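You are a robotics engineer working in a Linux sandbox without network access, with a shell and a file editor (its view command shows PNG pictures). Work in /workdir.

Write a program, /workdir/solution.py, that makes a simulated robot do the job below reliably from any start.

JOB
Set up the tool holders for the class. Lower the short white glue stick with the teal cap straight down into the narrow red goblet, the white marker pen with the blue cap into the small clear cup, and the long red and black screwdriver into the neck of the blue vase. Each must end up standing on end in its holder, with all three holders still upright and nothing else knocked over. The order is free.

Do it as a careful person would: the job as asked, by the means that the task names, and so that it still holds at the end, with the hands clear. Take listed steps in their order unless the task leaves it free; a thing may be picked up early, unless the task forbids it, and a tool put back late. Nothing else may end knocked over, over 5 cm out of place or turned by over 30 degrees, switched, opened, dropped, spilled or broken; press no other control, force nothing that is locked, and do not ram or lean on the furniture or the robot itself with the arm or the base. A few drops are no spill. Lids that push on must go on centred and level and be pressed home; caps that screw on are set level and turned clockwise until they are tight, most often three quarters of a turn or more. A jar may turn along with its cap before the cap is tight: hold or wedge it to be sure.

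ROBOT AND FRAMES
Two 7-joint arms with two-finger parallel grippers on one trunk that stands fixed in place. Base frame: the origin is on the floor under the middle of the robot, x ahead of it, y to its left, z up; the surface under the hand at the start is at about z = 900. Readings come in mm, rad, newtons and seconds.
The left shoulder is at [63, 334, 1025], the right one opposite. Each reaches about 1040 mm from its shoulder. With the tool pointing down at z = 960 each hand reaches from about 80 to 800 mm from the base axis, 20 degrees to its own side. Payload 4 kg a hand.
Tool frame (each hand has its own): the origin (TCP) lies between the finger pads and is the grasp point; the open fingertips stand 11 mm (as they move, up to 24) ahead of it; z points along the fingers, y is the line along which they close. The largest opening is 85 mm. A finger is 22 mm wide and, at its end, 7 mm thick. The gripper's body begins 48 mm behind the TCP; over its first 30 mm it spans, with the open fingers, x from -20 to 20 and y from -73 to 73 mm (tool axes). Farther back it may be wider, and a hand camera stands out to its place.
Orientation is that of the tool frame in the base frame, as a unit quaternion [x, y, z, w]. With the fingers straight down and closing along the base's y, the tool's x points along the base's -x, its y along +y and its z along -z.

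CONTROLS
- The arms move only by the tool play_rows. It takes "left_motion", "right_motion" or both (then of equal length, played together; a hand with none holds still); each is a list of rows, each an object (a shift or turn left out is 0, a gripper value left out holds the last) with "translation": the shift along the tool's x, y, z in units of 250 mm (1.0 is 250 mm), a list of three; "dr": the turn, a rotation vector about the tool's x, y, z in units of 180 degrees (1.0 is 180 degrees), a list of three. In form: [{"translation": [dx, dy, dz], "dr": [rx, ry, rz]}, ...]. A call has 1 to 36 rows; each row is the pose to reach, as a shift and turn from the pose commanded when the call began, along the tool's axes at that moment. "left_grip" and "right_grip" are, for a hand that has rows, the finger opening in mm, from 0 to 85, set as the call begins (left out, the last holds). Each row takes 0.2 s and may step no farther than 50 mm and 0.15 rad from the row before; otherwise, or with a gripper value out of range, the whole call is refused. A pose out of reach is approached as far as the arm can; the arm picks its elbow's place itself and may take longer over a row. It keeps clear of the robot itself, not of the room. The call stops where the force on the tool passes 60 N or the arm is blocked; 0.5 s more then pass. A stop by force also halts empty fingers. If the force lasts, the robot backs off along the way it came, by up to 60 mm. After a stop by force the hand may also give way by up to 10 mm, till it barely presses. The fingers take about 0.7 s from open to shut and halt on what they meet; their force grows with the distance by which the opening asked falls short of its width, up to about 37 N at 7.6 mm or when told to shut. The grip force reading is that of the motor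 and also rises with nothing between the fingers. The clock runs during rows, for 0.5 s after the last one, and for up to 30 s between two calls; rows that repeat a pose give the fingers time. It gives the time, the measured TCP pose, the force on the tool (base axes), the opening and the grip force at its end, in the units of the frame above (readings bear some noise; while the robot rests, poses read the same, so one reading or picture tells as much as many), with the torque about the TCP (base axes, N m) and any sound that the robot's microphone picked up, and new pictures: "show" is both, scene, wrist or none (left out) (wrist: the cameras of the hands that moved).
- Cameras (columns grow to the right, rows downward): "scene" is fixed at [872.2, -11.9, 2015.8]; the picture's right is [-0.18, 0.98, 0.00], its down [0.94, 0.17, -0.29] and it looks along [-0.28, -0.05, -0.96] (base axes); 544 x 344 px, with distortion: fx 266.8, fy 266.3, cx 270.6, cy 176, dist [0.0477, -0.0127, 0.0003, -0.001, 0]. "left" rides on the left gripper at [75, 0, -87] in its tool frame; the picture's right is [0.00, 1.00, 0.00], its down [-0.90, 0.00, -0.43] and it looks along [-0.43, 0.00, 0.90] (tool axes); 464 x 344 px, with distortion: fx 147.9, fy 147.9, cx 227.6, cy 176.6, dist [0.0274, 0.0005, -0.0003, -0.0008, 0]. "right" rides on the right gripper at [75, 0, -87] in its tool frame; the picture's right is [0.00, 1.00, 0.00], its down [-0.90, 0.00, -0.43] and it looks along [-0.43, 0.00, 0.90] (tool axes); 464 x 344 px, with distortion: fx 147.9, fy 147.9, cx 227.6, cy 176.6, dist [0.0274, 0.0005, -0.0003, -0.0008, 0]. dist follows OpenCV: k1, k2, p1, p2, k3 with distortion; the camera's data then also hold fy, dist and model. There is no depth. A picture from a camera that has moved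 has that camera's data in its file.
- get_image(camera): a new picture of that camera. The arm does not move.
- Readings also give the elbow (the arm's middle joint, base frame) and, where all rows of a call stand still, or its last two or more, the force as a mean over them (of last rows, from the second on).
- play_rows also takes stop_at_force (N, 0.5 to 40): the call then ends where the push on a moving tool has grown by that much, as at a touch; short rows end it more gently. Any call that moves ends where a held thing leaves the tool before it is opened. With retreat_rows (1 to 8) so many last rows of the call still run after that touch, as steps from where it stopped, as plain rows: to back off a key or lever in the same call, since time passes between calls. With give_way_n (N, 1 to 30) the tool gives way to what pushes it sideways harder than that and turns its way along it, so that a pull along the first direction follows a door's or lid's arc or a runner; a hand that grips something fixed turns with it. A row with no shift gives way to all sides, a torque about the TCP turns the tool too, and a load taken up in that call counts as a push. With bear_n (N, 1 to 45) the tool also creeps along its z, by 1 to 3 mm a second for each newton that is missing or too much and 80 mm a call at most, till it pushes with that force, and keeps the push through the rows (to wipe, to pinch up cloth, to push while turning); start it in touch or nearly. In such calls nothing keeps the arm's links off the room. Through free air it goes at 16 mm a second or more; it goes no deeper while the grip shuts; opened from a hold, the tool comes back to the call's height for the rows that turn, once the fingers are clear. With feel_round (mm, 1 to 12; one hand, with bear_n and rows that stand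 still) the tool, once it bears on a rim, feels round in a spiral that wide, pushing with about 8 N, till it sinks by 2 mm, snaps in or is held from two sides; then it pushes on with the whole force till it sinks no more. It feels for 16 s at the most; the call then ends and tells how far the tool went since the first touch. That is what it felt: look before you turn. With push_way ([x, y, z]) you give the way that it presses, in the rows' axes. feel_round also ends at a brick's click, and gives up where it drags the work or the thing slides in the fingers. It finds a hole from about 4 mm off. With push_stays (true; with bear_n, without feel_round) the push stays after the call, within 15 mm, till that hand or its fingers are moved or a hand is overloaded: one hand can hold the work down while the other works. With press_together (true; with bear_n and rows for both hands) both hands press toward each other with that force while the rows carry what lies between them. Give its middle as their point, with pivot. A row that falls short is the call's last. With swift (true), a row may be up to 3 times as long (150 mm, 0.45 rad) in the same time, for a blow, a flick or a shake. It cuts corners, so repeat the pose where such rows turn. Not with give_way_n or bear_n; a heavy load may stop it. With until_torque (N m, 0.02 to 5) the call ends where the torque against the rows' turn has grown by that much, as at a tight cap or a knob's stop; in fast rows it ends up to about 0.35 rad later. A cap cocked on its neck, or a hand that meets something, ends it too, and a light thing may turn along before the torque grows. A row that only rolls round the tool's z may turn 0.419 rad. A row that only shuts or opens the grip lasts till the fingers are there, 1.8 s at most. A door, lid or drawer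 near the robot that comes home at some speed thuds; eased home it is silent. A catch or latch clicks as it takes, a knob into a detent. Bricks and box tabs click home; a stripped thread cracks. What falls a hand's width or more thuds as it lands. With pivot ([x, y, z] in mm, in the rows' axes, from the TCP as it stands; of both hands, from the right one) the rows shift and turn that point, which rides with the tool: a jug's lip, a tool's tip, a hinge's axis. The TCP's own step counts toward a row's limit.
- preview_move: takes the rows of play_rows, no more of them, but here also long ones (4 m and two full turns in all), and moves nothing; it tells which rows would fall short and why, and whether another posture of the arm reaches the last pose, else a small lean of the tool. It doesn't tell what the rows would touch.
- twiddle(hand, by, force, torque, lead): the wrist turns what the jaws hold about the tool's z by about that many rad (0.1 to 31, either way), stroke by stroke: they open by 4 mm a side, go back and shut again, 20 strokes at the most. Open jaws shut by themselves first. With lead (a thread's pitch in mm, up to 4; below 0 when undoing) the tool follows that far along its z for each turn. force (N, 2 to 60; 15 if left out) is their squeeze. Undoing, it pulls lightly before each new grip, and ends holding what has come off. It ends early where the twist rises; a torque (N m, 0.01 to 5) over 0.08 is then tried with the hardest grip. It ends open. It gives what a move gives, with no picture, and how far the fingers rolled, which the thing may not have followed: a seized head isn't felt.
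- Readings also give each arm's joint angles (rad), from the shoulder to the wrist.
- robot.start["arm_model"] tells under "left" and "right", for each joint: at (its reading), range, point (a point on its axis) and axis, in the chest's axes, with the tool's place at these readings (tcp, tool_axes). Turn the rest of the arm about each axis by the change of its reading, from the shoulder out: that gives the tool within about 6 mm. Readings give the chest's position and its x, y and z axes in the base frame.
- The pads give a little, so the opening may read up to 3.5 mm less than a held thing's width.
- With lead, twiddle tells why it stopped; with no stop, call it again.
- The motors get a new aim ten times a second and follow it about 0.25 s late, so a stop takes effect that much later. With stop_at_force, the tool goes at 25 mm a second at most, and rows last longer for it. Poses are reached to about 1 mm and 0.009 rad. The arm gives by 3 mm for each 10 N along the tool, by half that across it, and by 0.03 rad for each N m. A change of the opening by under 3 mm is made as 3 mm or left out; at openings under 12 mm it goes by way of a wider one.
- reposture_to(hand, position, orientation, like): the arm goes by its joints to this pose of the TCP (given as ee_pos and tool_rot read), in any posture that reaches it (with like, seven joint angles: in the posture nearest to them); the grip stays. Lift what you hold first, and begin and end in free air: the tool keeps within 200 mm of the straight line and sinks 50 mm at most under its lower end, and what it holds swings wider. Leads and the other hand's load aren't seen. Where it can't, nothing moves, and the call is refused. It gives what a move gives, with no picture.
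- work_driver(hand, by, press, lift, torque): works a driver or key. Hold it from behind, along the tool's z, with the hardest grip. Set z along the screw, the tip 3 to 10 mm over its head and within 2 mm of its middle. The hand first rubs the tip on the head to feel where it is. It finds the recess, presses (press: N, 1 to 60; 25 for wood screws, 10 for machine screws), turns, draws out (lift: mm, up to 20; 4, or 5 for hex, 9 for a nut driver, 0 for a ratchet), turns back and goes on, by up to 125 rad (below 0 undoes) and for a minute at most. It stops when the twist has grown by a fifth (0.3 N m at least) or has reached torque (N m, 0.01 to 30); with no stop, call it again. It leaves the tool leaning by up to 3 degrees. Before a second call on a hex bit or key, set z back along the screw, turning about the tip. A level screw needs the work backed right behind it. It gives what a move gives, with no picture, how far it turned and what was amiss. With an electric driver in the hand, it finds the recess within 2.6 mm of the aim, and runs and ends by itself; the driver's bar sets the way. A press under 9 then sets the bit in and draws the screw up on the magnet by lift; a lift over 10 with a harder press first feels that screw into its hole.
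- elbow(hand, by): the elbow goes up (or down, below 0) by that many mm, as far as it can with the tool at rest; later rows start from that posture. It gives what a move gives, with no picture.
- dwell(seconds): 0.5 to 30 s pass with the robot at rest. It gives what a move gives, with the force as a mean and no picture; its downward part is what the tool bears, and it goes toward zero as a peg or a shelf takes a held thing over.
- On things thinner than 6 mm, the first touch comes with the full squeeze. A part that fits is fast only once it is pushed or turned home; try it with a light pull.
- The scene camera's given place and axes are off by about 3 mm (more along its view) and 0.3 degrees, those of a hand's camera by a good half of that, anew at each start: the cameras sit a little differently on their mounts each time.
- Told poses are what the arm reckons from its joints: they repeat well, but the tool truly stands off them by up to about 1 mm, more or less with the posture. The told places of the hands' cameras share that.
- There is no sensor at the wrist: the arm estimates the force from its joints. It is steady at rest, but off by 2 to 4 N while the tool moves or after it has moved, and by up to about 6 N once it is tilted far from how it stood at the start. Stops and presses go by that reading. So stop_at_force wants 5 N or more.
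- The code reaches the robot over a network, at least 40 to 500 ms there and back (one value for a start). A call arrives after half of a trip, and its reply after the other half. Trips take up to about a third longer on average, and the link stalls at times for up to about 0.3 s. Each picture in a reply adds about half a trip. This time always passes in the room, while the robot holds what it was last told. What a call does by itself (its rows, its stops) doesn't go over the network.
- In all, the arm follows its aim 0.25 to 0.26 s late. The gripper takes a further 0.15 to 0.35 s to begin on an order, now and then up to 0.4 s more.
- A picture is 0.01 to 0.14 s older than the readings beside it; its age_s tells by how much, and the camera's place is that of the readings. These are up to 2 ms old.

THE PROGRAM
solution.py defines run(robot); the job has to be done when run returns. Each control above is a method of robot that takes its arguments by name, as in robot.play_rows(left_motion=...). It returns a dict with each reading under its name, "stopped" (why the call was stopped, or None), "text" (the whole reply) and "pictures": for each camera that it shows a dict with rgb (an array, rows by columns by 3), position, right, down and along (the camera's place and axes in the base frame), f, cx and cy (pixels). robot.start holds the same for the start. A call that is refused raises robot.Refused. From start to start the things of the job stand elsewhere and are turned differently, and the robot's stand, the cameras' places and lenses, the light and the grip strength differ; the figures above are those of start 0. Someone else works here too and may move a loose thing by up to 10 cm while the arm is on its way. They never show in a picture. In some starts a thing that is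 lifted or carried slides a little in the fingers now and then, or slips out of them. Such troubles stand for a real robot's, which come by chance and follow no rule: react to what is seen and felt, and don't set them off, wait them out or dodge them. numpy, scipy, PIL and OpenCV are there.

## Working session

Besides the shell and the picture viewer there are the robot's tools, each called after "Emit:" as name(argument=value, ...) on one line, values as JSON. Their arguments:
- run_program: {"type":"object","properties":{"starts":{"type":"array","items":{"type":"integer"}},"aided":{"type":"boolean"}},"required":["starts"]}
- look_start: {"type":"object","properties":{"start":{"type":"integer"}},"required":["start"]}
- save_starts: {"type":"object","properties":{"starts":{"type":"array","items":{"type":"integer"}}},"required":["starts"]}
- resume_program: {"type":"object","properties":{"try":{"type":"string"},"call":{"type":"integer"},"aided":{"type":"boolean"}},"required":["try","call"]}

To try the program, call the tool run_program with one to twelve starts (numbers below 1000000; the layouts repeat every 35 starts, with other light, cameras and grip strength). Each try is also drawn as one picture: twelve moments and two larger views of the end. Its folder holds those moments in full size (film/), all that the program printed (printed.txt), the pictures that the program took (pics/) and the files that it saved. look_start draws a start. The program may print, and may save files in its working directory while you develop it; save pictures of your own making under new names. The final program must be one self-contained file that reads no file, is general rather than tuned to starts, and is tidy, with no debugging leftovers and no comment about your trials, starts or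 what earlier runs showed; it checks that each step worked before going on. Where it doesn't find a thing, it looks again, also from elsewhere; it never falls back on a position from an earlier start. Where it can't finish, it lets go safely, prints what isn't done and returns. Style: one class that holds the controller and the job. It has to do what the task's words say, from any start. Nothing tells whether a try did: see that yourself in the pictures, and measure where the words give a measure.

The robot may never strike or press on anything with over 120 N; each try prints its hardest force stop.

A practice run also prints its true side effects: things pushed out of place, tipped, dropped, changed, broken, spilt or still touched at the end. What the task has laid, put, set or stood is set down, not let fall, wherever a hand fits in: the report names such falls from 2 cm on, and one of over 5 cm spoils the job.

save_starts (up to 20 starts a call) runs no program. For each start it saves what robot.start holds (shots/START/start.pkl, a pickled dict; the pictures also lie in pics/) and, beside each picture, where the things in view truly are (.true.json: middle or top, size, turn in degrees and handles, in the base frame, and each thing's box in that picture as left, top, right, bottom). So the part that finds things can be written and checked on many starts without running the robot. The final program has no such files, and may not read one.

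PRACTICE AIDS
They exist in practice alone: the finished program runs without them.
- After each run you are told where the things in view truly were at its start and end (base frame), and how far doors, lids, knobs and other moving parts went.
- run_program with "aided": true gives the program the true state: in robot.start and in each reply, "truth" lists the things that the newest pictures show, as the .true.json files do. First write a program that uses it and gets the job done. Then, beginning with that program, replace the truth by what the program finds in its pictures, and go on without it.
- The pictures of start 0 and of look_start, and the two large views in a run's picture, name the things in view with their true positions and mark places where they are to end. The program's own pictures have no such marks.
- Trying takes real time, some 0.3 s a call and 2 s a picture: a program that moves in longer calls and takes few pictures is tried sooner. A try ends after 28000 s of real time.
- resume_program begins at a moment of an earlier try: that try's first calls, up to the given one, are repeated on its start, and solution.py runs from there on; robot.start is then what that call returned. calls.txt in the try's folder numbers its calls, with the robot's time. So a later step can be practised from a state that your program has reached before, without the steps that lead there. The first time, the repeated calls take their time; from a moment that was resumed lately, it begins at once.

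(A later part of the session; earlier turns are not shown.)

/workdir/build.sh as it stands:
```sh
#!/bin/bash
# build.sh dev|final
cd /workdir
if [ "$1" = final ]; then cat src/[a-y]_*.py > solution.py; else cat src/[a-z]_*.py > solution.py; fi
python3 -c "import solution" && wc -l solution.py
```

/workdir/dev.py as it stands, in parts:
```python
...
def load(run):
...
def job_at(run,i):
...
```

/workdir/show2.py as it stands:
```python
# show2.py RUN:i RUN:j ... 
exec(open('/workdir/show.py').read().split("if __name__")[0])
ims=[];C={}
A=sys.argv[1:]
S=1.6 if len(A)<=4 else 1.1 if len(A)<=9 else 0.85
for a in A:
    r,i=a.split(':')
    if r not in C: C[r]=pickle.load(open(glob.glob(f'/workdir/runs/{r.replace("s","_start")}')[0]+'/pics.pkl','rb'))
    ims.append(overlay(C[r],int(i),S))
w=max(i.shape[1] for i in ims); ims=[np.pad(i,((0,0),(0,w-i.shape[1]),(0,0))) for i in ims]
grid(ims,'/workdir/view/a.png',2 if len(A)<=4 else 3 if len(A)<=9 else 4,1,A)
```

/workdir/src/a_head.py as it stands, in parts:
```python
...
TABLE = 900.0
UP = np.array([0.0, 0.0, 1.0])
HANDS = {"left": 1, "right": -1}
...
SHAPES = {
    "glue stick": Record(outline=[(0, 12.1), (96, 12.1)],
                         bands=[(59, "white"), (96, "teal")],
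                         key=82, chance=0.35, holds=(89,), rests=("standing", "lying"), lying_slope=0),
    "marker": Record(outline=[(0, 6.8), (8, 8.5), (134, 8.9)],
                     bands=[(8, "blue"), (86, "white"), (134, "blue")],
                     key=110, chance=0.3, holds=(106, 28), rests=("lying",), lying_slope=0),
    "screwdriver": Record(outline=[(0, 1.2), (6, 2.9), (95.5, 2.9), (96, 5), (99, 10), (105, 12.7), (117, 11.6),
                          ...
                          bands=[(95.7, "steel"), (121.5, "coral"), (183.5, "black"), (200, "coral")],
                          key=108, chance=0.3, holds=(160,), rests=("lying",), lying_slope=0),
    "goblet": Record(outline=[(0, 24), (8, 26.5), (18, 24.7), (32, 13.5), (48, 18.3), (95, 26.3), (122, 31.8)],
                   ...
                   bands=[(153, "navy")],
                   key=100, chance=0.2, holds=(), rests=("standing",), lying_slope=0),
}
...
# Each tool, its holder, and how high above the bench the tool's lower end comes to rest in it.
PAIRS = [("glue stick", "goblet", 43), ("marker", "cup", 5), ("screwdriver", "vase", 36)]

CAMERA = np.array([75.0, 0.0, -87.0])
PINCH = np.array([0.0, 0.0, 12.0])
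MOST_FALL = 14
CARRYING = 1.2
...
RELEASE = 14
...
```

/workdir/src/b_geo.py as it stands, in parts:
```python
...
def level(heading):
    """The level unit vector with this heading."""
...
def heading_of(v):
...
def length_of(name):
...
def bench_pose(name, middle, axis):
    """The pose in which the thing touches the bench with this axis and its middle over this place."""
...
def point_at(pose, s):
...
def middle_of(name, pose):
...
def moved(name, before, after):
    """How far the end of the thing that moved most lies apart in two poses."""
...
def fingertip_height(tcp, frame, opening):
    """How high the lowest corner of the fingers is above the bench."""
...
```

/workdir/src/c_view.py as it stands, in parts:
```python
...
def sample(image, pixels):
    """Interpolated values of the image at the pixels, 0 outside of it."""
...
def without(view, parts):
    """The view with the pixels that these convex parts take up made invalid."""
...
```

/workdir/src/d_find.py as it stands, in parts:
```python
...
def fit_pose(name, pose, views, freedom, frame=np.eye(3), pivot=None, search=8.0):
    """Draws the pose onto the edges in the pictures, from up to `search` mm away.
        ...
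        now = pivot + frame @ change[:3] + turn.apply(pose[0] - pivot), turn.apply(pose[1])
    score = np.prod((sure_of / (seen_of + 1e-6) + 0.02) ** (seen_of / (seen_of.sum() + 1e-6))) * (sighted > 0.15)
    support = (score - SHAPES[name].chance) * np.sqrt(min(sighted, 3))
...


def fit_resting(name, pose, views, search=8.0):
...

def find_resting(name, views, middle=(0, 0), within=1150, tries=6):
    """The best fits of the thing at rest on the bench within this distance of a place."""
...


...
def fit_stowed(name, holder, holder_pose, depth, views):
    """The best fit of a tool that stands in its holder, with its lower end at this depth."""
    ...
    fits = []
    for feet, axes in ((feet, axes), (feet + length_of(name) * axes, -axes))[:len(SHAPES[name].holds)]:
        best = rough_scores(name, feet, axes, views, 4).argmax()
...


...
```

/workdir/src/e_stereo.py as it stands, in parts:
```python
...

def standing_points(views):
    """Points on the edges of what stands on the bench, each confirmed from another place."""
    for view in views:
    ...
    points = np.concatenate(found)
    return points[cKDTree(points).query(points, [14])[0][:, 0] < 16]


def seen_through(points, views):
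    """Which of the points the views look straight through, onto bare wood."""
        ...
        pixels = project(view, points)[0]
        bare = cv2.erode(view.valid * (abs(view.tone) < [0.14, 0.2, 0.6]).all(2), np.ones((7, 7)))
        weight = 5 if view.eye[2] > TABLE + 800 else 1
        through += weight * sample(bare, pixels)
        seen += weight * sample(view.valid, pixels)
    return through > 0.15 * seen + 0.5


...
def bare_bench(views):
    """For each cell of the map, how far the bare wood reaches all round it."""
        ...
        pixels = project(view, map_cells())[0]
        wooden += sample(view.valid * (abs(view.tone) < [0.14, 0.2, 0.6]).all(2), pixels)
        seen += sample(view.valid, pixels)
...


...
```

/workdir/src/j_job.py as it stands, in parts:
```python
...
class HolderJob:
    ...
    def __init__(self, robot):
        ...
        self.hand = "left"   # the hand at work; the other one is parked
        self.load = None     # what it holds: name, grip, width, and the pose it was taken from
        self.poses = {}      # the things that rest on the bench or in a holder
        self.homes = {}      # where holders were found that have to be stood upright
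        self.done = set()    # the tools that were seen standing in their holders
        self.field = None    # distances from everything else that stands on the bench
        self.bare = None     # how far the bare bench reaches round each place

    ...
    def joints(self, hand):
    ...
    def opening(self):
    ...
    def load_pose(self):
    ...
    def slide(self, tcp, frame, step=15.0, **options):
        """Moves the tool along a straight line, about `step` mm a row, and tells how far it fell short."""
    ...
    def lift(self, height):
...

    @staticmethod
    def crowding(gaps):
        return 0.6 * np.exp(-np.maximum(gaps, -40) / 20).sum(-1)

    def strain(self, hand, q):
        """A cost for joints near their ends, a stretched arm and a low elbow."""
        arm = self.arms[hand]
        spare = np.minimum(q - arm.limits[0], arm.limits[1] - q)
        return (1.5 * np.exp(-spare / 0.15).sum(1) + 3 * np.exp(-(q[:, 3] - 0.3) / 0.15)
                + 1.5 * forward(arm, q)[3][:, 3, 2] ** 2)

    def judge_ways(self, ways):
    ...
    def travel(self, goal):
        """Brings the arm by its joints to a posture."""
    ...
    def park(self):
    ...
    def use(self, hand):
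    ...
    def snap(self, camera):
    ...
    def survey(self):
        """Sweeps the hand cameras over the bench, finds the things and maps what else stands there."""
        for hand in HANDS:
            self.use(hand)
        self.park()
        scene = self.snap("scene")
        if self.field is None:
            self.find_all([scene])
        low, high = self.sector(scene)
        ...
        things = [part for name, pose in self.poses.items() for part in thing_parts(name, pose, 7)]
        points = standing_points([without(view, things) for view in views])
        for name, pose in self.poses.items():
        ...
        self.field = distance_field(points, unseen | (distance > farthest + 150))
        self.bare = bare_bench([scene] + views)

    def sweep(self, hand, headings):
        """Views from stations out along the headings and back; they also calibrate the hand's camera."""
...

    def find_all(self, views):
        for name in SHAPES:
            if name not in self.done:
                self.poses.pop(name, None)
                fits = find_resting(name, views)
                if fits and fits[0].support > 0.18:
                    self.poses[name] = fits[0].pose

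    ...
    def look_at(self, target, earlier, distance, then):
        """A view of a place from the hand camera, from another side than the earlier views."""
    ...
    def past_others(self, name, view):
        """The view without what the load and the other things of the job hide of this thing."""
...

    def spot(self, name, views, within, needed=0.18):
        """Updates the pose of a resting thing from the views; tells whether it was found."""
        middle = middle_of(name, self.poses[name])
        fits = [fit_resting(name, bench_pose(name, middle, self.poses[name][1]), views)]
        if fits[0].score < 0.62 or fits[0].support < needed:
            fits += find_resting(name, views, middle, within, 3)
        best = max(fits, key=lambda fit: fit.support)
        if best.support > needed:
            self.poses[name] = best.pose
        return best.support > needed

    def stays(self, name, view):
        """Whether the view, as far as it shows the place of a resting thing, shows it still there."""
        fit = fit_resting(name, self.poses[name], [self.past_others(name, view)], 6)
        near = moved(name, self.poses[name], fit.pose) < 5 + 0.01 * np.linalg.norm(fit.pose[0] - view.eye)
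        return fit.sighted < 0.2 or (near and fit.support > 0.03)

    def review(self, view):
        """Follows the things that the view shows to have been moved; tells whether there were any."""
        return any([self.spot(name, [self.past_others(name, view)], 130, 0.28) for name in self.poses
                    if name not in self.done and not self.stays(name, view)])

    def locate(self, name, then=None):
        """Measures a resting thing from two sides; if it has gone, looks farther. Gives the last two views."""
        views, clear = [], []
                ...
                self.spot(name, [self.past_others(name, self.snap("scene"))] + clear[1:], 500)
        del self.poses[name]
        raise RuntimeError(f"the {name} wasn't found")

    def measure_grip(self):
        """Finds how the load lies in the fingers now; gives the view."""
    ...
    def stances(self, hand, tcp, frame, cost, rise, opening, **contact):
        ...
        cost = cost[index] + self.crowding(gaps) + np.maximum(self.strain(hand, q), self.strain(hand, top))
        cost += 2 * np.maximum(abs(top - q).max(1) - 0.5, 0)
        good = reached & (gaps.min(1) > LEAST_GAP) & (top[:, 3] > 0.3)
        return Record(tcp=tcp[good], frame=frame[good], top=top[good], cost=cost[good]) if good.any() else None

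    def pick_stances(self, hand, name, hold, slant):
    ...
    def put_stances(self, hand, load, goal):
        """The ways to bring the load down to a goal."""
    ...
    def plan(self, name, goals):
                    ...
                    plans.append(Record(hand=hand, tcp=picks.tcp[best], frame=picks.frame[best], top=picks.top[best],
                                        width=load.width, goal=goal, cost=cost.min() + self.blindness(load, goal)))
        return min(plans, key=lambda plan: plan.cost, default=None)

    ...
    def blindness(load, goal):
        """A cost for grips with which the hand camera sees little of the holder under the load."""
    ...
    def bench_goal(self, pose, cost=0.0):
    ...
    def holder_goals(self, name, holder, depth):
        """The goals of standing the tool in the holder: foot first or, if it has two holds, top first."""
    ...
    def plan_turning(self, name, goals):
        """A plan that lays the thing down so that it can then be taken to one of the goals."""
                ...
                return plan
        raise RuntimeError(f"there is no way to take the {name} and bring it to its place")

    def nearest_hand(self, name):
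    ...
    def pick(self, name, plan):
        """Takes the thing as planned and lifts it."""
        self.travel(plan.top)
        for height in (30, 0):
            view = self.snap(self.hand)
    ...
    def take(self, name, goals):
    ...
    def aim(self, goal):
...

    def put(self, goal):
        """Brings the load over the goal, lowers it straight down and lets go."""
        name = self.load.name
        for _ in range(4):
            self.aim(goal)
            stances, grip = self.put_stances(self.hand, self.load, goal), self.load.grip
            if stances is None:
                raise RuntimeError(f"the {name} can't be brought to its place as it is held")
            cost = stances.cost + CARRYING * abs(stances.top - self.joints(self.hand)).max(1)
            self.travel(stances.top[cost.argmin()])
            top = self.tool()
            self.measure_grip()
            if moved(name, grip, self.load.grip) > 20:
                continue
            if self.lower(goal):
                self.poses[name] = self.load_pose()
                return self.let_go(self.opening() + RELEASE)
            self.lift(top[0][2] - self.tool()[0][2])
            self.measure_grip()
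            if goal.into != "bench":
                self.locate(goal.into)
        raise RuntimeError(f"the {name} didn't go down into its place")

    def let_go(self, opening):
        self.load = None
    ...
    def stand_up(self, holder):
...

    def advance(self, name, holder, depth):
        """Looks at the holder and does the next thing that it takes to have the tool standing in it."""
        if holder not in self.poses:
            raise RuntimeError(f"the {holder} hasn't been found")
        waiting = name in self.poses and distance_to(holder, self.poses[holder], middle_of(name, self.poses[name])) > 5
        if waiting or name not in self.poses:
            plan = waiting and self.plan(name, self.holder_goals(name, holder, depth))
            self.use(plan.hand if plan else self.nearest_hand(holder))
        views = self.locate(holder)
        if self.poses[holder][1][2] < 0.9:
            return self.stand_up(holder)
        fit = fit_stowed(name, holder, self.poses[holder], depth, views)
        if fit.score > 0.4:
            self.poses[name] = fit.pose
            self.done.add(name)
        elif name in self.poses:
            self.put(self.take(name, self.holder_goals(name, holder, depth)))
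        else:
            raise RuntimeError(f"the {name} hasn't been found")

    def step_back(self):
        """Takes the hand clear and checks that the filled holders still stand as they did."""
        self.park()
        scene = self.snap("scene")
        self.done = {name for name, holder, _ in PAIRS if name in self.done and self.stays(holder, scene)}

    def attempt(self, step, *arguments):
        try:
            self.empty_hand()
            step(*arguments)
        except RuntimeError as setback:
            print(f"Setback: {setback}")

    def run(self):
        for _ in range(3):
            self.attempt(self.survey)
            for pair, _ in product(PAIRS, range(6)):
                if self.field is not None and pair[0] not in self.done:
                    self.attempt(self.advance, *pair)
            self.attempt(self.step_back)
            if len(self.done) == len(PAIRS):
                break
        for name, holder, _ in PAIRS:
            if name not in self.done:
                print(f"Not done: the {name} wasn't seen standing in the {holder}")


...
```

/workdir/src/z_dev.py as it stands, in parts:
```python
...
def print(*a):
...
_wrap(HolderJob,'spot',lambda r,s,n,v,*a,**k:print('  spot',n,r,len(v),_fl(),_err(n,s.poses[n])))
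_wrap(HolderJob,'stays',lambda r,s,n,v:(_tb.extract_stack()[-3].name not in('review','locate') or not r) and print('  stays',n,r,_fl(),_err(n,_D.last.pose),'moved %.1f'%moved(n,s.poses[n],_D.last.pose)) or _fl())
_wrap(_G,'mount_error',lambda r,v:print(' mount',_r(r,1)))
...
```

```bash
cd /workdir && python3 - <<'E'
def sub(p,*pairs):
    s=open(p).read()
    for a,b in pairs:
        assert s.count(a)==1,(p,a,s.count(a))
        s=s.replace(a,b)
    open(p,'w').write(s)
open('ed.py','w').write('''def sub(p,*pairs):
    p='/workdir/src/'+p
    s=open(p).read()
    for a,b in pairs:
        assert s.count(a)==1,(p,a,s.count(a))
        s=s.replace(a,b)
    open(p,'w').write(s)
def method(name,text,p='j_job.py'):
    """replace the def called name (top level or method) by text"""
    import ast
    p='/workdir/src/'+p
    s=open(p).read();L=s.split('\\n')
    n=[n for n in ast.walk(ast.parse(s)) if isinstance(n,ast.FunctionDef) and n.name==name]
    n=max(n,key=lambda n:n.col_offset) if name=='run' else n[0]
    a=min([n.lineno]+[d.lineno for d in n.decorator_list])
    L[a-1:n.end_lineno]=text.strip('\\n').split('\\n')
    open(p,'w').write('\\n'.join(L))
''')
E
python3 - <<'E'
import sys;sys.path.insert(0,'/workdir')
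from ed import *
sub('e_stereo.py',
('''def standing_points(views):
    """Points on the edges of what stands on the bench, each confirmed from another place."""''',
'''def standing_points(views, scene):
    """Points on the edges of what stands on the bench, each confirmed from another place."""'''),
('''    return points[cKDTree(points).query(points, [14])[0][:, 0] < 16]
''','''    points = points[~seen_through(points, views + [scene] * 5)]
    near, far = cKDTree(points).query(points, [14, 60])[0].T
    return points[(near < 16) & ((far < 45) | (points[:, 2] < TABLE + 100))]
'''),
('''        bare = cv2.erode(view.valid * (abs(view.tone) < [0.14, 0.2, 0.6]).all(2), np.ones((7, 7)))
        weight = 5 if view.eye[2] > TABLE + 800 else 1
        through += weight * sample(bare, pixels)
        seen += weight * sample(view.valid, pixels)
''','''        through += sample(cv2.erode(wood_map(view), np.ones((7, 7))), pixels)
        seen += sample(view.valid, pixels)
'''),
('''sample(view.valid * (abs(view.tone) < [0.14, 0.2, 0.6]).all(2), pixels)''','''sample(wood_map(view), pixels)'''),
('''def seen_through(''','''def wood_map(view):
    return view.valid * (abs(view.tone) < [0.14, 0.2, 0.6]).all(2)


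def seen_through('''))
sub('a_head.py',
('holds=(89,), rests','holds=(89, 48), ends=1, rests'),
('holds=(106, 28), rests','holds=(106, 28, 67), ends=2, rests'),
('holds=(160,), rests','holds=(160,), ends=1, rests'),
('("glue stick", "goblet", 43)','("glue stick", "goblet", 41)'),
('MOST_FALL = 14','MOST_FALL = 15'))
sub('d_find.py',('[:len(SHAPES[name].holds)]','[:SHAPES[name].ends]'),('* (sighted > 0.15)','* (sighted > 0.1)'))
sub('j_job.py',
('[:len(SHAPES[name].holds)]','[:SHAPES[name].ends]'),
('''        self.done = set()    # the tools that were seen standing in their holders
''','''        self.stowed = set()  # the tools that were let go in their holders
        self.done = set()    # those of them that were then seen standing there
        self.tried = []      # the tool axes with which the hand has come down for the present tool
        self.surveys = 0
        self.stale = True    # whether the bench has to be surveyed before going on
'''),
('''            self.load = None
            raise RuntimeError(f"the {name} slipped''','''            self.let_go(0)
            raise RuntimeError(f"the {name} slipped'''),
('''        for hand in HANDS:
            self.use(hand)
        self.park()
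''','''        self.surveys += 1
        for hand in HANDS:
            self.use(hand)
        self.park()
'''),
('standing_points([without(view, things) for view in views])','standing_points([without(view, things) for view in views], scene)'),
('''        self.bare = bare_bench([scene] + views)
''','''        self.bare = bare_bench([scene] + views)
        self.stale = False
'''),
('''        cost += 2 * np.maximum(abs(top - q).max(1) - 0.5, 0)
''','''        cost += 2 * np.maximum(abs(top - q).max(1) - 0.5, 0)
        for tried in self.tried:
            cost += 0.8 * ((frame * tried).sum((1, 2)) > 2.85)
'''),
('''cost=cost.min() + self.blindness(load, goal)))''','''cost=cost.min() + self.awkwardness(load, goal)))'''),
('''        raise RuntimeError(f"there is no way to take the {name} and bring it to its place")''',
'''        self.stale = True
        raise RuntimeError(f"there is no way to take the {name} and bring it to its place")'''),
('''        self.travel(plan.top)
        for height''','''        self.tried.append(plan.frame)
        self.travel(plan.top)
        for height'''),
('''        del self.poses[name]
        raise RuntimeError(f"the {name} wasn't found")''','''        self.stale = True
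        raise RuntimeError(f"the {name} wasn't found")'''),
)
method('find_all','''
    def find_all(self, views):
        for name in [name for pair in PAIRS if pair[0] not in self.stowed for name in pair[:2]]:
            fits = find_resting(name, views)
            if fits and fits[0].support > 0.18:
                self.poses[name] = fits[0].pose
''')
method('spot','''
    def spot(self, name, views, within, needed=0.18):
        """Updates the pose of a resting thing from the views; tells whether it was found."""
        before = self.poses[name]
        fits = [fit_resting(name, bench_pose(name, middle_of(name, before), before[1]), views)]
        if fits[0].score < 0.62 or fits[0].support < needed:
            fits += find_resting(name, views, middle_of(name, before), within, 3)
        if len(views) > 1:
            fits += [fit_propped(name, fit.pose, views) for fit in fits if abs(fit.pose[1][2]) < 0.9]
        best = max(fits, key=lambda fit: fit.support)
        if best.support > needed:
            self.poses[name] = best.pose
            for tool in self.stowed & {tool for tool, holder, _ in PAIRS if holder == name}:
                self.poses[tool] = self.poses[tool][0] + best.pose[0] - before[0], self.poses[tool][1]
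        return best.support > needed
''')
method('stays','''
    def stays(self, name, view, slack=5):
        """Whether the view, as far as it shows the place of a resting thing, shows it still there."""
        fit = fit_resting(name, self.poses[name], [self.past_others(name, view)], 6)
        near = moved(name, self.poses[name], fit.pose) < slack + 0.012 * np.linalg.norm(fit.pose[0] - view.eye)
        return fit.sighted < 0.15 or (near and fit.score > 0.7 * SHAPES[name].chance)
''')
method('review','''
    def review(self, view):
        """Follows the things near by that the view shows to have been moved; tells whether there were any."""
        names = [name for name, pose in self.poses.items() if name not in self.stowed
                 and np.linalg.norm(pose[0] - view.eye) < 600 and not self.stays(name, view, 22)]
        return any([self.spot(name, [self.past_others(name, view)], 130, 0.28) for name in names])
''')
method('blindness','''
    @staticmethod
    def awkwardness(load, goal):
        """A cost for grips that are off balance or with which the hand camera sees little of the holder."""
        length = length_of(load.name)
        if goal.into == "bench":
            return 0.04 * np.linalg.norm(middle_of(load.name, load.grip) - PINCH)
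        beyond = 30 + length_of(goal.into) / 2
        sight = point_at(load.grip, -beyond if goal.pose[1][2] > 0 else length + beyond) - CAMERA
        return np.interp(np.arctan2(sight[0], sight[2]), [-0.6, -0.3, 0, 0.25, 0.4, 0.8], [4, 1.5, 0, 0, 0.7, 5])
''')
method('lower','''
    def lower(self, goal, view):
        """Lowers the load from over the goal, watching it and the holder; tells whether it got down."""
        heights = [goal.rise, goal.rise - 16] + ([] if goal.into == "bench" else [30])
        for height, following in zip(heights, heights[1:] + [None]):
            views = [view] if height == goal.rise else [self.snap(self.hand)] if height == 30 else [
                self.snap("scene"), self.measure_grip()]
            if goal.into != "bench" and not all(self.stays(goal.into, view) for view in views):
                return False
            tcp, frame = self.aim(goal)
            if moved(self.load.name, (goal.pose[0] + height * UP, goal.pose[1]), self.load_pose()) > 3:
                self.slide(tcp + height * UP, frame, 5)
            end = following or max(goal.rim - fingertip_height(tcp, frame, self.load.width), 1)
            if self.slide(tcp + end * UP, frame, 4, stop_at_force=8) > (5 if following else MOST_FALL + 3 - end):
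                return False
        return True
''')
method('put','''
    def put(self, goal):
        """Brings the load over the goal, lowers it straight down and lets go."""
        name = self.load.name
        for _ in range(5):
            self.aim(goal)
            stances, grip = self.put_stances(self.hand, self.load, goal), self.load.grip
            if stances is None:
                raise RuntimeError(f"the {name} can't be brought to its place as it is held")
            best = (stances.cost + CARRYING * abs(stances.top - self.joints(self.hand)).max(1)).argmin()
            self.tried.append(stances.frame[best])
            self.travel(stances.top[best])
            top, view = self.tool()[0], self.measure_grip()
            if moved(name, grip, self.load.grip) > 20:
                continue
            if self.lower(goal, view):
                self.poses[name] = self.load_pose()
                return self.let_go(self.opening() + RELEASE)
            self.lift(top[2] - self.tool()[0][2])
            self.review(self.measure_grip())
            if goal.into != "bench":
                self.locate(goal.into)
        raise RuntimeError(f"the {name} didn't go down into its place")
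''')
method('advance','''
    def advance(self, name, holder, depth):
        """Looks at the holder and does the next thing that it takes to have the tool standing in it."""
        if (self.stale or not {name, holder} <= set(self.poses)) and self.surveys < MOST_SURVEYS:
            self.survey()
        if self.field is None or not {name, holder} <= set(self.poses):
            raise RuntimeError(f"the {name} and the {holder} haven't both been found")
        if name not in self.stowed:
            plan = self.plan(name, self.holder_goals(name, holder, depth))
            self.use(plan.hand if plan else self.nearest_hand(holder))
        views = self.locate(holder)
        if self.poses[holder][1][2] < 0.9:
            self.stowed.discard(name)
            return self.stand_up(holder)
        if self.sees_stowed(name, holder, depth, views):
            self.stowed.add(name)
            self.done.add(name)
            self.tried.clear()
        else:
            self.stowed.discard(name)
            self.put(self.take(name, self.holder_goals(name, holder, depth)))
            self.stowed.add(name)

    def sees_stowed(self, name, holder, depth, views):
        """Whether the tool stands in its holder; if it should and isn't seen to, looks from other sides."""
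        while True:
            fit = fit_stowed(name, holder, self.poses[holder], depth, views[-2:])
            if fit.score > 0.3:
                self.poses[name] = fit.pose
            if fit.score > 0.3 or name not in self.stowed or len(views) > 4:
                return fit.score > 0.3
            views.append(self.look_at(point_at(self.poses[holder], length_of(holder)), views, 250, None))
''')
method('run','''
    def run(self):
        for _ in range(2):
            for pair, _ in product(PAIRS, range(10)):
                if pair[0] not in self.done:
                    self.attempt(self.advance, *pair)
            self.attempt(self.step_back)
            if len(self.done) == len(PAIRS):
                break
        for name, holder, _ in PAIRS:
            if name not in self.done:
                print(f"Not done: the {name} wasn't seen standing in the {holder}")
''')
sub('d_find.py',('''def find_resting(''','''def fit_propped(name, pose, views):
    """Like fit_resting, for a thing that may lie on or lean against something; that is less likely."""
    fit = fit_pose(name, pose, views, [30, 30, 10, 0.2, 0.2, 0.3], search=12)
    fit.support -= 0.1
    return fit


def find_resting('''))
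sub('a_head.py',('MOST_FALL = 15','MOST_SURVEYS = 5\nMOST_FALL = 15'))
E
grep -h "spot .* True" runs/011*/log.txt runs/009*/log.txt | python3 -c "
import sys,re
for l in sys.stdin:
    m=re.search(r'ERR \[(.*?)\]',l)
    if m and max(abs(float(x)) for x in m.group(1).split(','))>15: print(l[11:150].rstrip())" | head -20; ./build.sh dev
```

```text
p173   spot vase True 2 0.05/2.0 0.34/2.0 0.14/2.0 0.14/1.4 at [412, -159, 978] tilt 0 ERR [-3.3, -32.0, 40.2] truetilt 105
p177   spot vase True 4 0.29/4.0 0.29/4.0 0.24/4.0 0.16/3.9 at [409, -161, 979] tilt 0 ERR [-5.6, -33.6, 40.7] truetilt 105
p178   spot vase True 2 0.40/2.0 0.40/2.0 0.22/2.0 at [409, -159, 977] tilt 0 ERR [-6.5, -32.2, 39.1] truetilt 105
p179   spot vase True 1 0.40/1.0 0.39/1.0 0.26/1.0 0.10/1.0 at [410, -159, 977] tilt 0 ERR [-4.9, -31.7, 39.4] truetilt 105
p180   spot vase True 2 0.37/2.0 0.37/2.0 0.11/2.0 0.16/2.0 at [410, -160, 978] tilt 0 ERR [-5.2, -33.3, 39.9] truetilt 105
p181   spot vase True 1 0.39/1.0 0.40/1.0 0.11/1.0 0.37/1.0 at [410, -157, 977] tilt 0 ERR [-5.1, -29.9, 38.9] truetilt 105
p182   spot vase True 2 0.38/2.0 0.38/2.0 0.12/2.0 0.11/2.0 at [410, -159, 978] tilt 0 ERR [-4.8, -32.3, 40.3] truetilt 105
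p183   spot vase True 1 0.40/1.0 0.37/1.0 0.39/1.0 0.40/1.0 at [410, -159, 977] tilt 0 ERR [-5.1, -32.0, 39.5] truetilt 105
p184   spot vase True 2 0.37/2.0 0.37/2.0 0.19/2.0 0.12/2.0 at [410, -161, 978] tilt 0 ERR [-4.9, -34.0, 40.0] truetilt 105
p186   spot vase True 2 0.34/2.0 0.34/2.0 0.15/2.0 0.13/2.0 at [410, -161, 978] tilt 0 ERR [-4.9, -33.6, 39.9] truetilt 105
p187   spot vase True 1 0.41/1.0 0.41/1.0 0.29/1.0 0.15/1.0 at [410, -159, 977] tilt 0 ERR [-4.8, -32.0, 39.4] truetilt 105
p188   spot vase True 2 0.38/2.0 0.38/2.0 0.19/2.0 0.12/2.0 at [410, -160, 978] tilt 0 ERR [-5.0, -33.5, 39.8] truetilt 105
p216   spot cup True 2 0.54/1.4 0.36/0.9 0.49/0.8 0.54/1.8 at [650, 107, 942] tilt 0 ERR [275.9, 125.8, -0.7] truetilt 0
p217   spot cup True 2 0.61/1.3 0.38/1.3 0.41/1.3 0.39/0.9 at [650, 107, 943] tilt 0 ERR [276.1, 125.6, -0.4] truetilt 0
p224   spot vase True 1 0.38/1.0 0.38/1.0 0.11/1.0 0.32/1.0 at [410, -157, 977] tilt 0 ERR [-5.4, -29.7, 38.9] truetilt 105
p225   spot vase True 2 0.37/2.0 0.37/2.0 0.36/2.0 0.10/2.0 at [410, -158, 978] tilt 0 ERR [-5.4, -30.7, 39.8] truetilt 105
p236   spot vase True 2 0.02/2.0 0.18/0.8 0.53/1.3 0.17/1.2 at [484, -351, 977] tilt 0 ERR [6.3, 30.8, 38.8] truetilt 105
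p237   spot vase True 2 0.42/1.3 0.42/1.3 0.15/1.4 0.11/1.3 at [484, -348, 977] tilt 0 ERR [6.3, 33.5, 39.2] truetilt 105
p243   spot vase True 1 0.46/1.0 0.46/1.0 0.10/1.0 0.11/1.0 at [484, -349, 977] tilt 0 ERR [6.4, 32.8, 38.9] truetilt 105
p244   spot vase True 2 0.39/2.0 0.39/2.0 0.12/2.0 at [484, -349, 977] tilt 0 ERR [5.8, 32.7, 38.9] truetilt 105
1449 solution.py
```

```bash
cd /workdir && python3 - <<'E'
from ed import *
sub('j_job.py',('''        best = max(fits, key=lambda fit: fit.support)
        if best.support > needed:''','''        best = max(fits, key=lambda fit: fit.support - 0.0005 * moved(name, before, fit.pose))
        if best.support > needed:'''))
sub('a_head.py',('key=100, chance=0.2, holds=(), rests=("standing",), lying_slope=0)','key=100, chance=0.2, holds=(118,), rests=("standing", "lying"), lying_slope=-0.26)'))
E
./build.sh dev
```

```text
1449 solution.py
```

Emit:
run_program(starts=[2,3,16,18,26], aided=true)

```text
start 2: the program ran to its end; ended at 131 s after 86 calls; force stops 0; side effects: none; picture: runs/012_start2/film.png
truly, at the start (base frame, mm): marker pen middle [580.0, -4.0, 909.0], turned 55.0 degrees; rinsing cup middle [441.0, 63.0, 943.0], turned 172.0 degrees; glue stick middle [738.0, 50.0, 948.0], turned -142.0 degrees; faceted goblet middle [934.0, -88.0, 961.0], turned -92.0 degrees; cross screwdriver middle [380.0, -119.0, 915.0], turned 140.0 degrees; fluted vase middle [436.0, -509.0, 977.0], turned -60.0 degrees; large printer power switch middle [470.0, 317.0, 926.0], slid to 0.0 (shut 0.0, open 9.0); small toad figurine middle [547.0, 206.0, 909.0], turned 26.0 degrees; cracked printed ball middle [538.0, 245.0, 917.0], turned 109.0 degrees; gnome figurine middle [572.0, -155.0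, 937.0], turned -105.0 degrees; penguin figurine middle [569.0, -211.0, 927.0], turned -70.0 degrees; owl figurine middle [568.0, -101.0, 930.0], turned -80.0 degrees; cracked beehive figurine middle [610.0, 150.0, 922.0], turned 52.0 degrees; fox figurine middle [567.0, -271.0, 925.0], turned -100.0 degrees; large printer heat button middle [432.0, 381.0, 924.0], slid to -0.0 (shut 0.0, open 2.0); toad figurine middle [614.0, 217.0, 920.0], turned -105.0 degrees
truly, at the end (base frame, mm): marker pen middle [580.0, -4.0, 909.0], turned 55.0 degrees; rinsing cup middle [441.0, 63.0, 943.0], turned 172.0 degrees; glue stick middle [738.0, 50.0, 948.0], turned -142.0 degrees; faceted goblet middle [934.0, -88.0, 961.0], turned -92.0 degrees; cross screwdriver middle [380.0, -119.0, 915.0], turned 140.0 degrees; fluted vase middle [436.0, -509.0, 977.0], turned -60.0 degrees; grey build plate middle [730.0, -210.0, 901.0], turned -88.0 degrees; large printer cord middle [922.0, 26.0, 917.0]; small spray bottle trigger middle [980.0, -221.0, 1080.0], turned to -0.0 degrees (shut 0.0, open 20.0); large printer plug middle [1042.0, -110.0, 1028.0], turned -90.0 degrees; alcohol spray bottle middle [970.0, -250.0, 1012.0], turned -110.0 degrees; olive gnome figurine middle [815.0, 147.0, 939.0], turned -76.0 degrees; plywood tile middle [668.0, 95.0, 902.0], turned -90.0 degrees; owl figurine middle [568.0, -101.0, 930.0], turned -80.0 degrees; gnome figurine middle [572.0, -155.0, 937.0], turned -105.0 degrees; penguin figurine middle [569.0, -211.0, 927.0], turned -70.0 degrees
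truly, parts that move: large printer power switch slides from 0 (shut) to 9 (open) mm: 0 at the start, 0 to 0 on the way, 0 at the end; large printer heat button slides from 0 (shut) to 2 (open) mm: -0 at the start, -0 to -0 on the way, -0 at the end; model dial turns from -45 (shut) to 45 (open) degrees: 0 at the start, 0 to 0 on the way, 0 at the end; print bed slides from 0 (shut) to 210 (open) mm: 0 at the start, 0 to 0 on the way, 0 at the end; print button slides from 0 (shut) to 2 (open) mm: -0 at the start, -0 to -0 on the way, -0 at the end; small spray bottle trigger turns from 0 (shut) to 20 (open) degrees: -0 at the start, -0 to -0 on the way, -0 at the end
  131  204 p26  CRASH Traceback (most recent call last):
  File "solution.py", line 1444, in run
    try: j.ru

start 3: the program ran to its end; ended at 118 s after 77 calls; force stops 0; side effects: none; picture: runs/012_start3/film.png
truly, at the start (base frame, mm): marker pen middle [728.0, -19.0, 909.0], turned 22.0 degrees; rinsing cup middle [391.0, -45.0, 943.0], turned 179.0 degrees; glue stick middle [738.0, 89.0, 948.0], turned -96.0 degrees; faceted goblet middle [859.0, 11.0, 961.0], turned -82.0 degrees; cross screwdriver middle [410.0, -110.0, 915.0], turned 0.0 degrees; fluted vase middle [376.0, -223.0, 977.0], turned -142.0 degrees; gnome figurine middle [572.0, -155.0, 937.0], turned -105.0 degrees; owl figurine middle [568.0, -101.0, 930.0], turned -80.0 degrees; large printer power switch middle [470.0, 317.0, 926.0], slid to 0.0 (shut 0.0, open 9.0); cracked printed ball middle [538.0, 245.0, 917.0], turned 109.0 degrees; small toad figurine middle [547.0, 206.0, 909.0], turned 26.0 degrees; penguin figurine middle [569.0, -211.0, 927.0], turned -70.0 degrees; cracked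 beehive figurine middle [610.0, 150.0, 922.0], turned 52.0 degrees; fox figurine middle [567.0, -271.0, 925.0], turned -100.0 degrees; large printer heat button middle [432.0, 381.0, 924.0], slid to -0.0 (shut 0.0, open 2.0); toad figurine middle [614.0, 217.0, 920.0], turned -105.0 degrees
truly, at the end (base frame, mm): marker pen middle [728.0, -19.0, 909.0], turned 22.0 degrees; rinsing cup middle [391.0, -45.0, 943.0], turned 179.0 degrees; glue stick middle [738.0, 89.0, 948.0], turned -96.0 degrees; faceted goblet middle [859.0, 11.0, 961.0], turned -82.0 degrees; cross screwdriver middle [410.0, -110.0, 915.0], turned 0.0 degrees; fluted vase middle [376.0, -223.0, 977.0], turned -142.0 degrees; olive gnome figurine middle [815.0, 147.0, 939.0], turned -76.0 degrees; plywood tile middle [668.0, 95.0, 902.0], turned -90.0 degrees; printed block middle [747.0, 184.0, 925.0], turned -90.0 degrees; large printer cord middle [922.0, 26.0, 917.0]; plastic squeegee middle [720.0, 211.0, 946.0], turned -90.0 degrees; cracked beehive figurine middle [610.0, 150.0, 922.0], turned 52.0 degrees; owl figurine middle [568.0, -101.0, 930.0], turned -80.0 degrees; toad figurine middle [614.0, 217.0, 920.0], turned -105.0 degrees; grey build plate middle [730.0, -210.0, 901.0], turned -88.0 degrees; engraved round board middle [1024.0, 97.0, 1041.0], turned -90.0 degrees
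truly, parts that move: large printer power switch slides from 0 (shut) to 9 (open) mm: 0 at the start, 0 to 0 on the way, 0 at the end; large printer heat button slides from 0 (shut) to 2 (open) mm: -0 at the start, -0 to -0 on the way, -0 at the end; print bed slides from 0 (shut) to 210 (open) mm: 0 at the start, 0 to 0 on the way, 0 at the end; model dial turns from -45 (shut) to 45 (open) degrees: 0 at the start, 0 to 0 on the way, 0 at the end; print head slides from -110 (shut) to 115 (open) mm: 0 at the start, 0 to 0 on the way, 0 at the end; print button slides from 0 (shut) to 2 (open) mm: -0 at the start, -0 to -0 on the way, -0 at the end
  118  172 p24  CRASH Traceback (most recent call last):
  File "solution.py", line 1444, in run
    try: j.ru

start 16: the program ran to its end; ended at 187 s after 104 calls; force stops 0; side effects: none; picture: runs/012_start16/film.png
truly, at the start (base frame, mm): marker pen middle [389.0, -78.0, 909.0], turned -100.0 degrees; rinsing cup middle [492.0, 129.0, 943.0], turned -81.0 degrees; glue stick middle [711.0, -58.0, 948.0], turned 97.0 degrees; faceted goblet middle [922.0, 160.0, 961.0], turned 33.0 degrees; cross screwdriver middle [313.0, -109.0, 915.0], turned 87.0 degrees; fluted vase middle [355.0, -490.0, 977.0], turned 25.0 degrees; large printer power switch middle [470.0, 317.0, 926.0], slid to 0.0 (shut 0.0, open 9.0); gnome figurine middle [572.0, -155.0, 937.0], turned -105.0 degrees; cracked printed ball middle [538.0, 245.0, 917.0], turned 109.0 degrees; small toad figurine middle [547.0, 206.0, 909.0], turned 26.0 degrees; owl figurine middle [568.0, -101.0, 930.0], turned -80.0 degrees; penguin figurine middle [569.0, -211.0, 927.0], turned -70.0 degrees; fox figurine middle [567.0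, -271.0, 925.0], turned -100.0 degrees; cracked beehive figurine middle [610.0, 150.0, 922.0], turned 52.0 degrees; large printer heat button middle [432.0, 381.0, 924.0], slid to -0.0 (shut 0.0, open 2.0); toad figurine middle [614.0, 217.0, 920.0], turned -105.0 degrees
truly, at the end (base frame, mm): marker pen middle [389.0, -78.0, 909.0], turned -100.0 degrees; rinsing cup middle [492.0, 129.0, 943.0], turned -81.0 degrees; glue stick middle [711.0, -58.0, 948.0], turned 97.0 degrees; faceted goblet middle [922.0, 160.0, 961.0], turned 33.0 degrees; cross screwdriver middle [313.0, -109.0, 915.0], turned 87.0 degrees; fluted vase middle [355.0, -490.0, 977.0], turned 25.0 degrees; olive gnome figurine middle [815.0, 147.0, 939.0], turned -76.0 degrees; printed block middle [747.0, 184.0, 925.0], turned -90.0 degrees; plastic squeegee middle [720.0, 211.0, 946.0], turned -90.0 degrees; plywood tile middle [668.0, 95.0, 902.0], turned -90.0 degrees; large printer cord middle [922.0, 26.0, 917.0]; engraved round board middle [1024.0, 97.0, 1041.0], turned -91.0 degrees; toad figurine middle [614.0, 217.0, 920.0], turned -105.0 degrees; cracked printed ball middle [538.0, 245.0, 917.0], turned 109.0 degrees; large printer plug middle [1042.0, -110.0, 1028.0], turned -90.0 degrees; large printer middle [662.0, 447.0, 1166.0], turned -90.0 degrees
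truly, parts that move: large printer power switch slides from 0 (shut) to 9 (open) mm: 0 at the start, 0 to 0 on the way, 0 at the end; large printer heat button slides from 0 (shut) to 2 (open) mm: -0 at the start, -0 to -0 on the way, -0 at the end; print bed slides from 0 (shut) to 210 (open) mm: 0 at the start, 0 to 0 on the way, 0 at the end; model dial turns from -45 (shut) to 45 (open) degrees: 0 at the start, 0 to 0 on the way, 0 at the end; print button slides from 0 (shut) to 2 (open) mm: -0 at the start, -0 to -0 on the way, -0 at the end; print head slides from -110 (shut) to 115 (open) mm: 0 at the start, 0 to 0 on the way, 0 at the end
  186  253 p30  CRASH Traceback (most recent call last):
  File "solution.py", line 1444, in run
    try: j.ru

start 18: the program ran to its end; ended at 129 s after 73 calls; force stops 0; side effects: none; picture: runs/012_start18/film.png
truly, at the start (base frame, mm): marker pen middle [493.0, 31.0, 909.0], turned 98.0 degrees; rinsing cup middle [653.0, -17.0, 943.0], turned 157.0 degrees; glue stick middle [845.0, 45.0, 948.0], turned -102.0 degrees; faceted goblet middle [693.0, 22.0, 928.0], turned 68.0 degrees; cross screwdriver middle [423.0, -137.0, 915.0], turned -14.0 degrees; fluted vase middle [490.0, -283.0, 977.0], turned -143.0 degrees; large printer power switch middle [520.0, 317.0, 926.0], slid to 0.0 (shut 0.0, open 9.0); cracked printed ball middle [588.0, 245.0, 917.0], turned 109.0 degrees; small toad figurine middle [597.0, 206.0, 909.0], turned 26.0 degrees; gnome figurine middle [622.0, -155.0, 937.0], turned -105.0 degrees; owl figurine middle [618.0, -101.0, 930.0], turned -80.0 degrees; cracked beehive figurine middle [660.0, 150.0, 922.0], turned 52.0 degrees; penguin figurine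 middle [619.0, -211.0, 927.0], turned -70.0 degrees
truly, at the end (base frame, mm): marker pen middle [493.0, 31.0, 909.0], turned 98.0 degrees; rinsing cup middle [653.0, -17.0, 943.0], turned 157.0 degrees; glue stick middle [845.0, 45.0, 948.0], turned -102.0 degrees; faceted goblet middle [693.0, 22.0, 928.0], turned 68.0 degrees; cross screwdriver middle [423.0, -137.0, 915.0], turned -14.0 degrees; fluted vase middle [490.0, -283.0, 977.0], turned -143.0 degrees; plywood tile middle [718.0, 95.0, 902.0], turned -90.0 degrees; cracked beehive figurine middle [660.0, 150.0, 922.0], turned 52.0 degrees; owl figurine middle [618.0, -101.0, 930.0], turned -80.0 degrees; gnome figurine middle [622.0, -155.0, 937.0], turned -105.0 degrees; toad figurine middle [664.0, 217.0, 920.0], turned -105.0 degrees; small toad figurine middle [597.0, 206.0, 909.0], turned 26.0 degrees; plastic squeegee middle [770.0, 211.0, 946.0], turned -90.0 degrees; printed block middle [797.0, 184.0, 925.0], turned -90.0 degrees; cracked printed ball middle [588.0, 245.0, 917.0], turned 109.0 degrees; olive gnome figurine middle [865.0, 147.0, 939.0], turned -76.0 degrees
truly, parts that move: large printer power switch slides from 0 (shut) to 9 (open) mm: 0 at the start, 0 to 0 on the way, 0 at the end; model dial turns from -45 (shut) to 45 (open) degrees: 0 at the start, 0 to 0 on the way, 0 at the end; large printer heat button slides from 0 (shut) to 2 (open) mm: -0 at the start, -0 to -0 on the way, -0 at the end; print bed slides from 0 (shut) to 210 (open) mm: 0 at the start, 0 to 0 on the way, 0 at the end; print button slides from 0 (shut) to 2 (open) mm: -0 at the start, -0 to -0 on the way, -0 at the end
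  129  181 p22  CRASH Traceback (most recent call last):
  File "solution.py", line 1444, in run
    try: j.ru

start 26: the program ran to its end; ended at 153 s after 99 calls; force stops 0; side effects: none; picture: runs/012_start26/film.png
truly, at the start (base frame, mm): marker pen middle [540.0, 69.0, 909.0], turned -79.0 degrees; rinsing cup middle [435.0, -18.0, 943.0], turned 11.0 degrees; glue stick middle [789.0, -26.0, 948.0], turned 155.0 degrees; faceted goblet middle [918.0, -27.0, 929.0], turned 66.0 degrees; cross screwdriver middle [403.0, -167.0, 915.0], turned -15.0 degrees; fluted vase middle [340.0, -447.0, 977.0], turned -143.0 degrees; small toad figurine middle [547.0, 206.0, 909.0], turned 26.0 degrees; cracked printed ball middle [538.0, 245.0, 917.0], turned 109.0 degrees; large printer power switch middle [470.0, 317.0, 926.0], slid to 0.0 (shut 0.0, open 9.0); cracked beehive figurine middle [610.0, 150.0, 922.0], turned 52.0 degrees; owl figurine middle [568.0, -101.0, 930.0], turned -80.0 degrees; toad figurine middle [614.0, 217.0, 920.0], turned -105.0 degrees; gnome figurine middle [572.0, -155.0, 937.0], turned -105.0 degrees; penguin figurine middle [569.0, -211.0, 927.0], turned -70.0 degrees; fox figurine middle [567.0, -271.0, 925.0], turned -100.0 degrees
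truly, at the end (base frame, mm): marker pen middle [540.0, 69.0, 909.0], turned -79.0 degrees; rinsing cup middle [435.0, -18.0, 943.0], turned 11.0 degrees; glue stick middle [789.0, -26.0, 948.0], turned 155.0 degrees; faceted goblet middle [918.0, -27.0, 929.0], turned 66.0 degrees; cross screwdriver middle [403.0, -167.0, 915.0], turned -15.0 degrees; fluted vase middle [340.0, -447.0, 977.0], turned -143.0 degrees; grey build plate middle [730.0, -210.0, 901.0], turned -88.0 degrees; large printer cord middle [922.0, 26.0, 917.0]; large printer plug middle [1042.0, -110.0, 1028.0], turned -90.0 degrees; alcohol spray bottle middle [970.0, -250.0, 1012.0], turned -110.0 degrees; owl figurine middle [568.0, -101.0, 930.0], turned -80.0 degrees; gnome figurine middle [572.0, -155.0, 937.0], turned -105.0 degrees; olive gnome figurine middle [815.0, 147.0, 939.0], turned -76.0 degrees; plywood tile middle [668.0, 95.0, 902.0], turned -90.0 degrees; penguin figurine middle [569.0, -211.0, 927.0], turned -70.0 degrees; engraved round board middle [1024.0, 97.0, 1041.0], turned -90.0 degrees
truly, parts that move: large printer power switch slides from 0 (shut) to 9 (open) mm: 0 at the start, 0 to 0 on the way, 0 at the end; print bed slides from 0 (shut) to 210 (open) mm: 0 at the start, 0 to 0 on the way, 0 at the end; model dial turns from -45 (shut) to 45 (open) degrees: 0 at the start, 0 to 0 on the way, 0 at the end; print button slides from 0 (shut) to 2 (open) mm: -0 at the start, -0 to -0 on the way, -0 at the end; large printer heat button slides from 0 (shut) to 2 (open) mm: -0 at the start, -0 to -0 on the way, -0 at the end; print head slides from -110 (shut) to 115 (open) mm: 0 at the start, 0 to 0 on the way, 0 at the end
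  153  241 p30  CRASH Traceback (most recent call last):
  File "solution.py", line 1444, in run
    try: j.ru
```

```bash
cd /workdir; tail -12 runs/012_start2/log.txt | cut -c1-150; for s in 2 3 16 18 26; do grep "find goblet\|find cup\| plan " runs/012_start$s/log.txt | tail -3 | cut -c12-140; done
```

```text
  File "solution.py", line 1072, in locate
    self.review(views[-1])
    ~~~~~~~~~~~^^^^^^^^^^^
  File "solution.py", line 1063, in review
    and np.linalg.norm(pose[0] - view.eye) < 600 and not self.stays(name, view, 22)]
                                                         ~~~~~~~~~~^^^^^^^^^^^^^^^^
  File "solution.py", line 1413, in f
    r=g(*a,**kw); after(r,*a,**kw); return r
                  ~~~~~^^^^^^^^^^^
TypeError: <lambda>() takes 4 positional arguments but 5 were given

  131  204 p26  end
p25   find goblet 23 [0.89, 0.64] at [938, -89, 959] tilt 0 ERR [3.7, -1.0, -2.1] truetilt 0
p25   find cup 23 [0.74, 0.5, 0.43, 0.42] at [442, 64, 942] tilt 0 ERR [0.8, 0.5, -1.4] truetilt 0
p25   plan glue stick right hold 89 h36 p30 x-0.9 goblet [938, -89, 941] cost 6.6
p23   find goblet 21 [0.83, 0.59, 0.45, 0.39] at [858, 12, 962] tilt 0 ERR [-0.9, 1.3, 0.7] truetilt 0
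p23   find cup 21 [0.7, 0.64, 0.57, 0.55] at [391, -43, 942] tilt 0 ERR [0.2, 2.0, -0.5] truetilt 0
p23   plan glue stick right hold 89 h36 p30 x-0.9 goblet [858, 12, 941] cost 5.1
p29   find goblet 27 [0.82, 0.61, 0.48, 0.44] at [921, 161, 962] tilt 180 ERR [-1.2, 0.8, 1.4] truetilt 180
p29   find cup 27 [0.74, 0.59, 0.49, 0.49] at [491, 129, 944] tilt 0 ERR [-0.9, 0.3, 0.8] truetilt 0
p29   plan glue stick left hold 89 h-12 p30 x-0.9 goblet [921, 161, 941] cost 6.6
p21   find goblet 19 [0.71, 0.5, 0.45, 0.43] at [690, 22, 931] tilt 87 ERR [-3.2, -0.3, 3.1] truetilt 87
p21   find cup 19 [0.71, 0.43, 0.37, 0.37] at [652, -18, 941] tilt 0 ERR [-1.2, -1.0, -1.7] truetilt 0
p21   plan glue stick right hold 89 h48 p40 x-0.8 goblet [633, 44, 941] cost 4.8
p29   find goblet 27 [0.7, 0.7, 0.55, 0.53] at [915, -26, 931] tilt 87 ERR [-3.3, 1.1, 1.6] truetilt 87
p29   find cup 27 [0.71, 0.6, 0.48, 0.48] at [435, -18, 943] tilt 0 ERR [0.0, 0.4, -0.4] truetilt 0
p29   plan glue stick right hold 89 h48 p40 x-0.8 goblet [855, -16, 941] cost 4.0
```

```bash
cd /workdir && sed -i "s/_wrap(HolderJob,'stays',lambda r,s,n,v:/_wrap(HolderJob,'stays',lambda r,s,n,v,*a:/" src/z_dev.py && cat > t5.py <<'E'
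exec(open('/workdir/dev.py').read())
def desc(j,n,r):
    if r is None: return 'None'
    return ' '.join(map(str,(r.hand,'hold %.0f'%((r.tcp+12*r.frame[:,2]-j.poses[n][0])@j.poses[n][1]),'h%.0f p%.0f x%.1f y%.1f'%(np.degrees(heading_of(r.frame[:,2])),np.degrees(np.arcsin(-np.clip(r.frame[2,2],-1,1))),r.frame[2,0],r.frame[2,1]),'->',np.round(middle_of(n,r.goal.pose)),np.round(r.goal.pose[1],1),'cost %.1f'%r.cost)))
if __name__=='__main__':
  for run in sys.argv[1:]:
    j,D=job_at(run,-1);t=time.time()
    n='goblet';home=middle_of(n,j.poses[n]);print(run,np.round(home),np.round(j.poses[n][1],2))
    shifts = [np.zeros(3), *(25 * level(np.radians(np.arange(0, 360, 90))))]
    goals = [j.bench_goal(bench_pose(n, home + shift, UP), 0.02 * np.linalg.norm(shift)) for shift in shifts]
    p=j.plan(n,goals);print(' direct',desc(j,n,p),round(time.time()-t))
    if p is None:
        try:
            p=j.plan_turning(n,goals);print(' turning',desc(j,n,p),round(time.time()-t))
            j.poses[n]=p.goal.pose;print(' then',desc(j,n,j.plan(n,goals)))
        except RuntimeError as e: print(e,round(time.time()-t))
E
timeout 550 python3 t5.py 012_start16 012_start18 012_start26; python3 show2.py 012s16:30 012s18:22 012s26:30 012s18:3
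```

```text
012_start16 [921. 161. 962.] [ 0. -0. -1.]
 direct None 1
 turning left hold 32 h24 p10 x1.0 y0.0 -> [625.  32. 929.] [0. 1. 0.] cost 13.8 32
 then left hold 60 h-90 p63 x-0.5 y-0.0 -> [921. 136. 961.] [0. 0. 1.] cost 5.8
012_start18 [690.  22. 931.] [ 0.93 -0.36  0.04]
 direct None 1
there is no way to take the goblet and bring it to its place 136
012_start26 [915. -26. 931.] [ 0.99 -0.16  0.04]
 direct None 1
 turning right hold 57 h34 p43 x0.4 y-0.6 -> [681.  32. 929.] [ 0.7 -0.7  0. ] cost 14.3 28
 then right hold 60 h63 p65 x-0.1 y-0.4 -> [915. -26. 961.] [0. 0. 1.] cost 7.1
```

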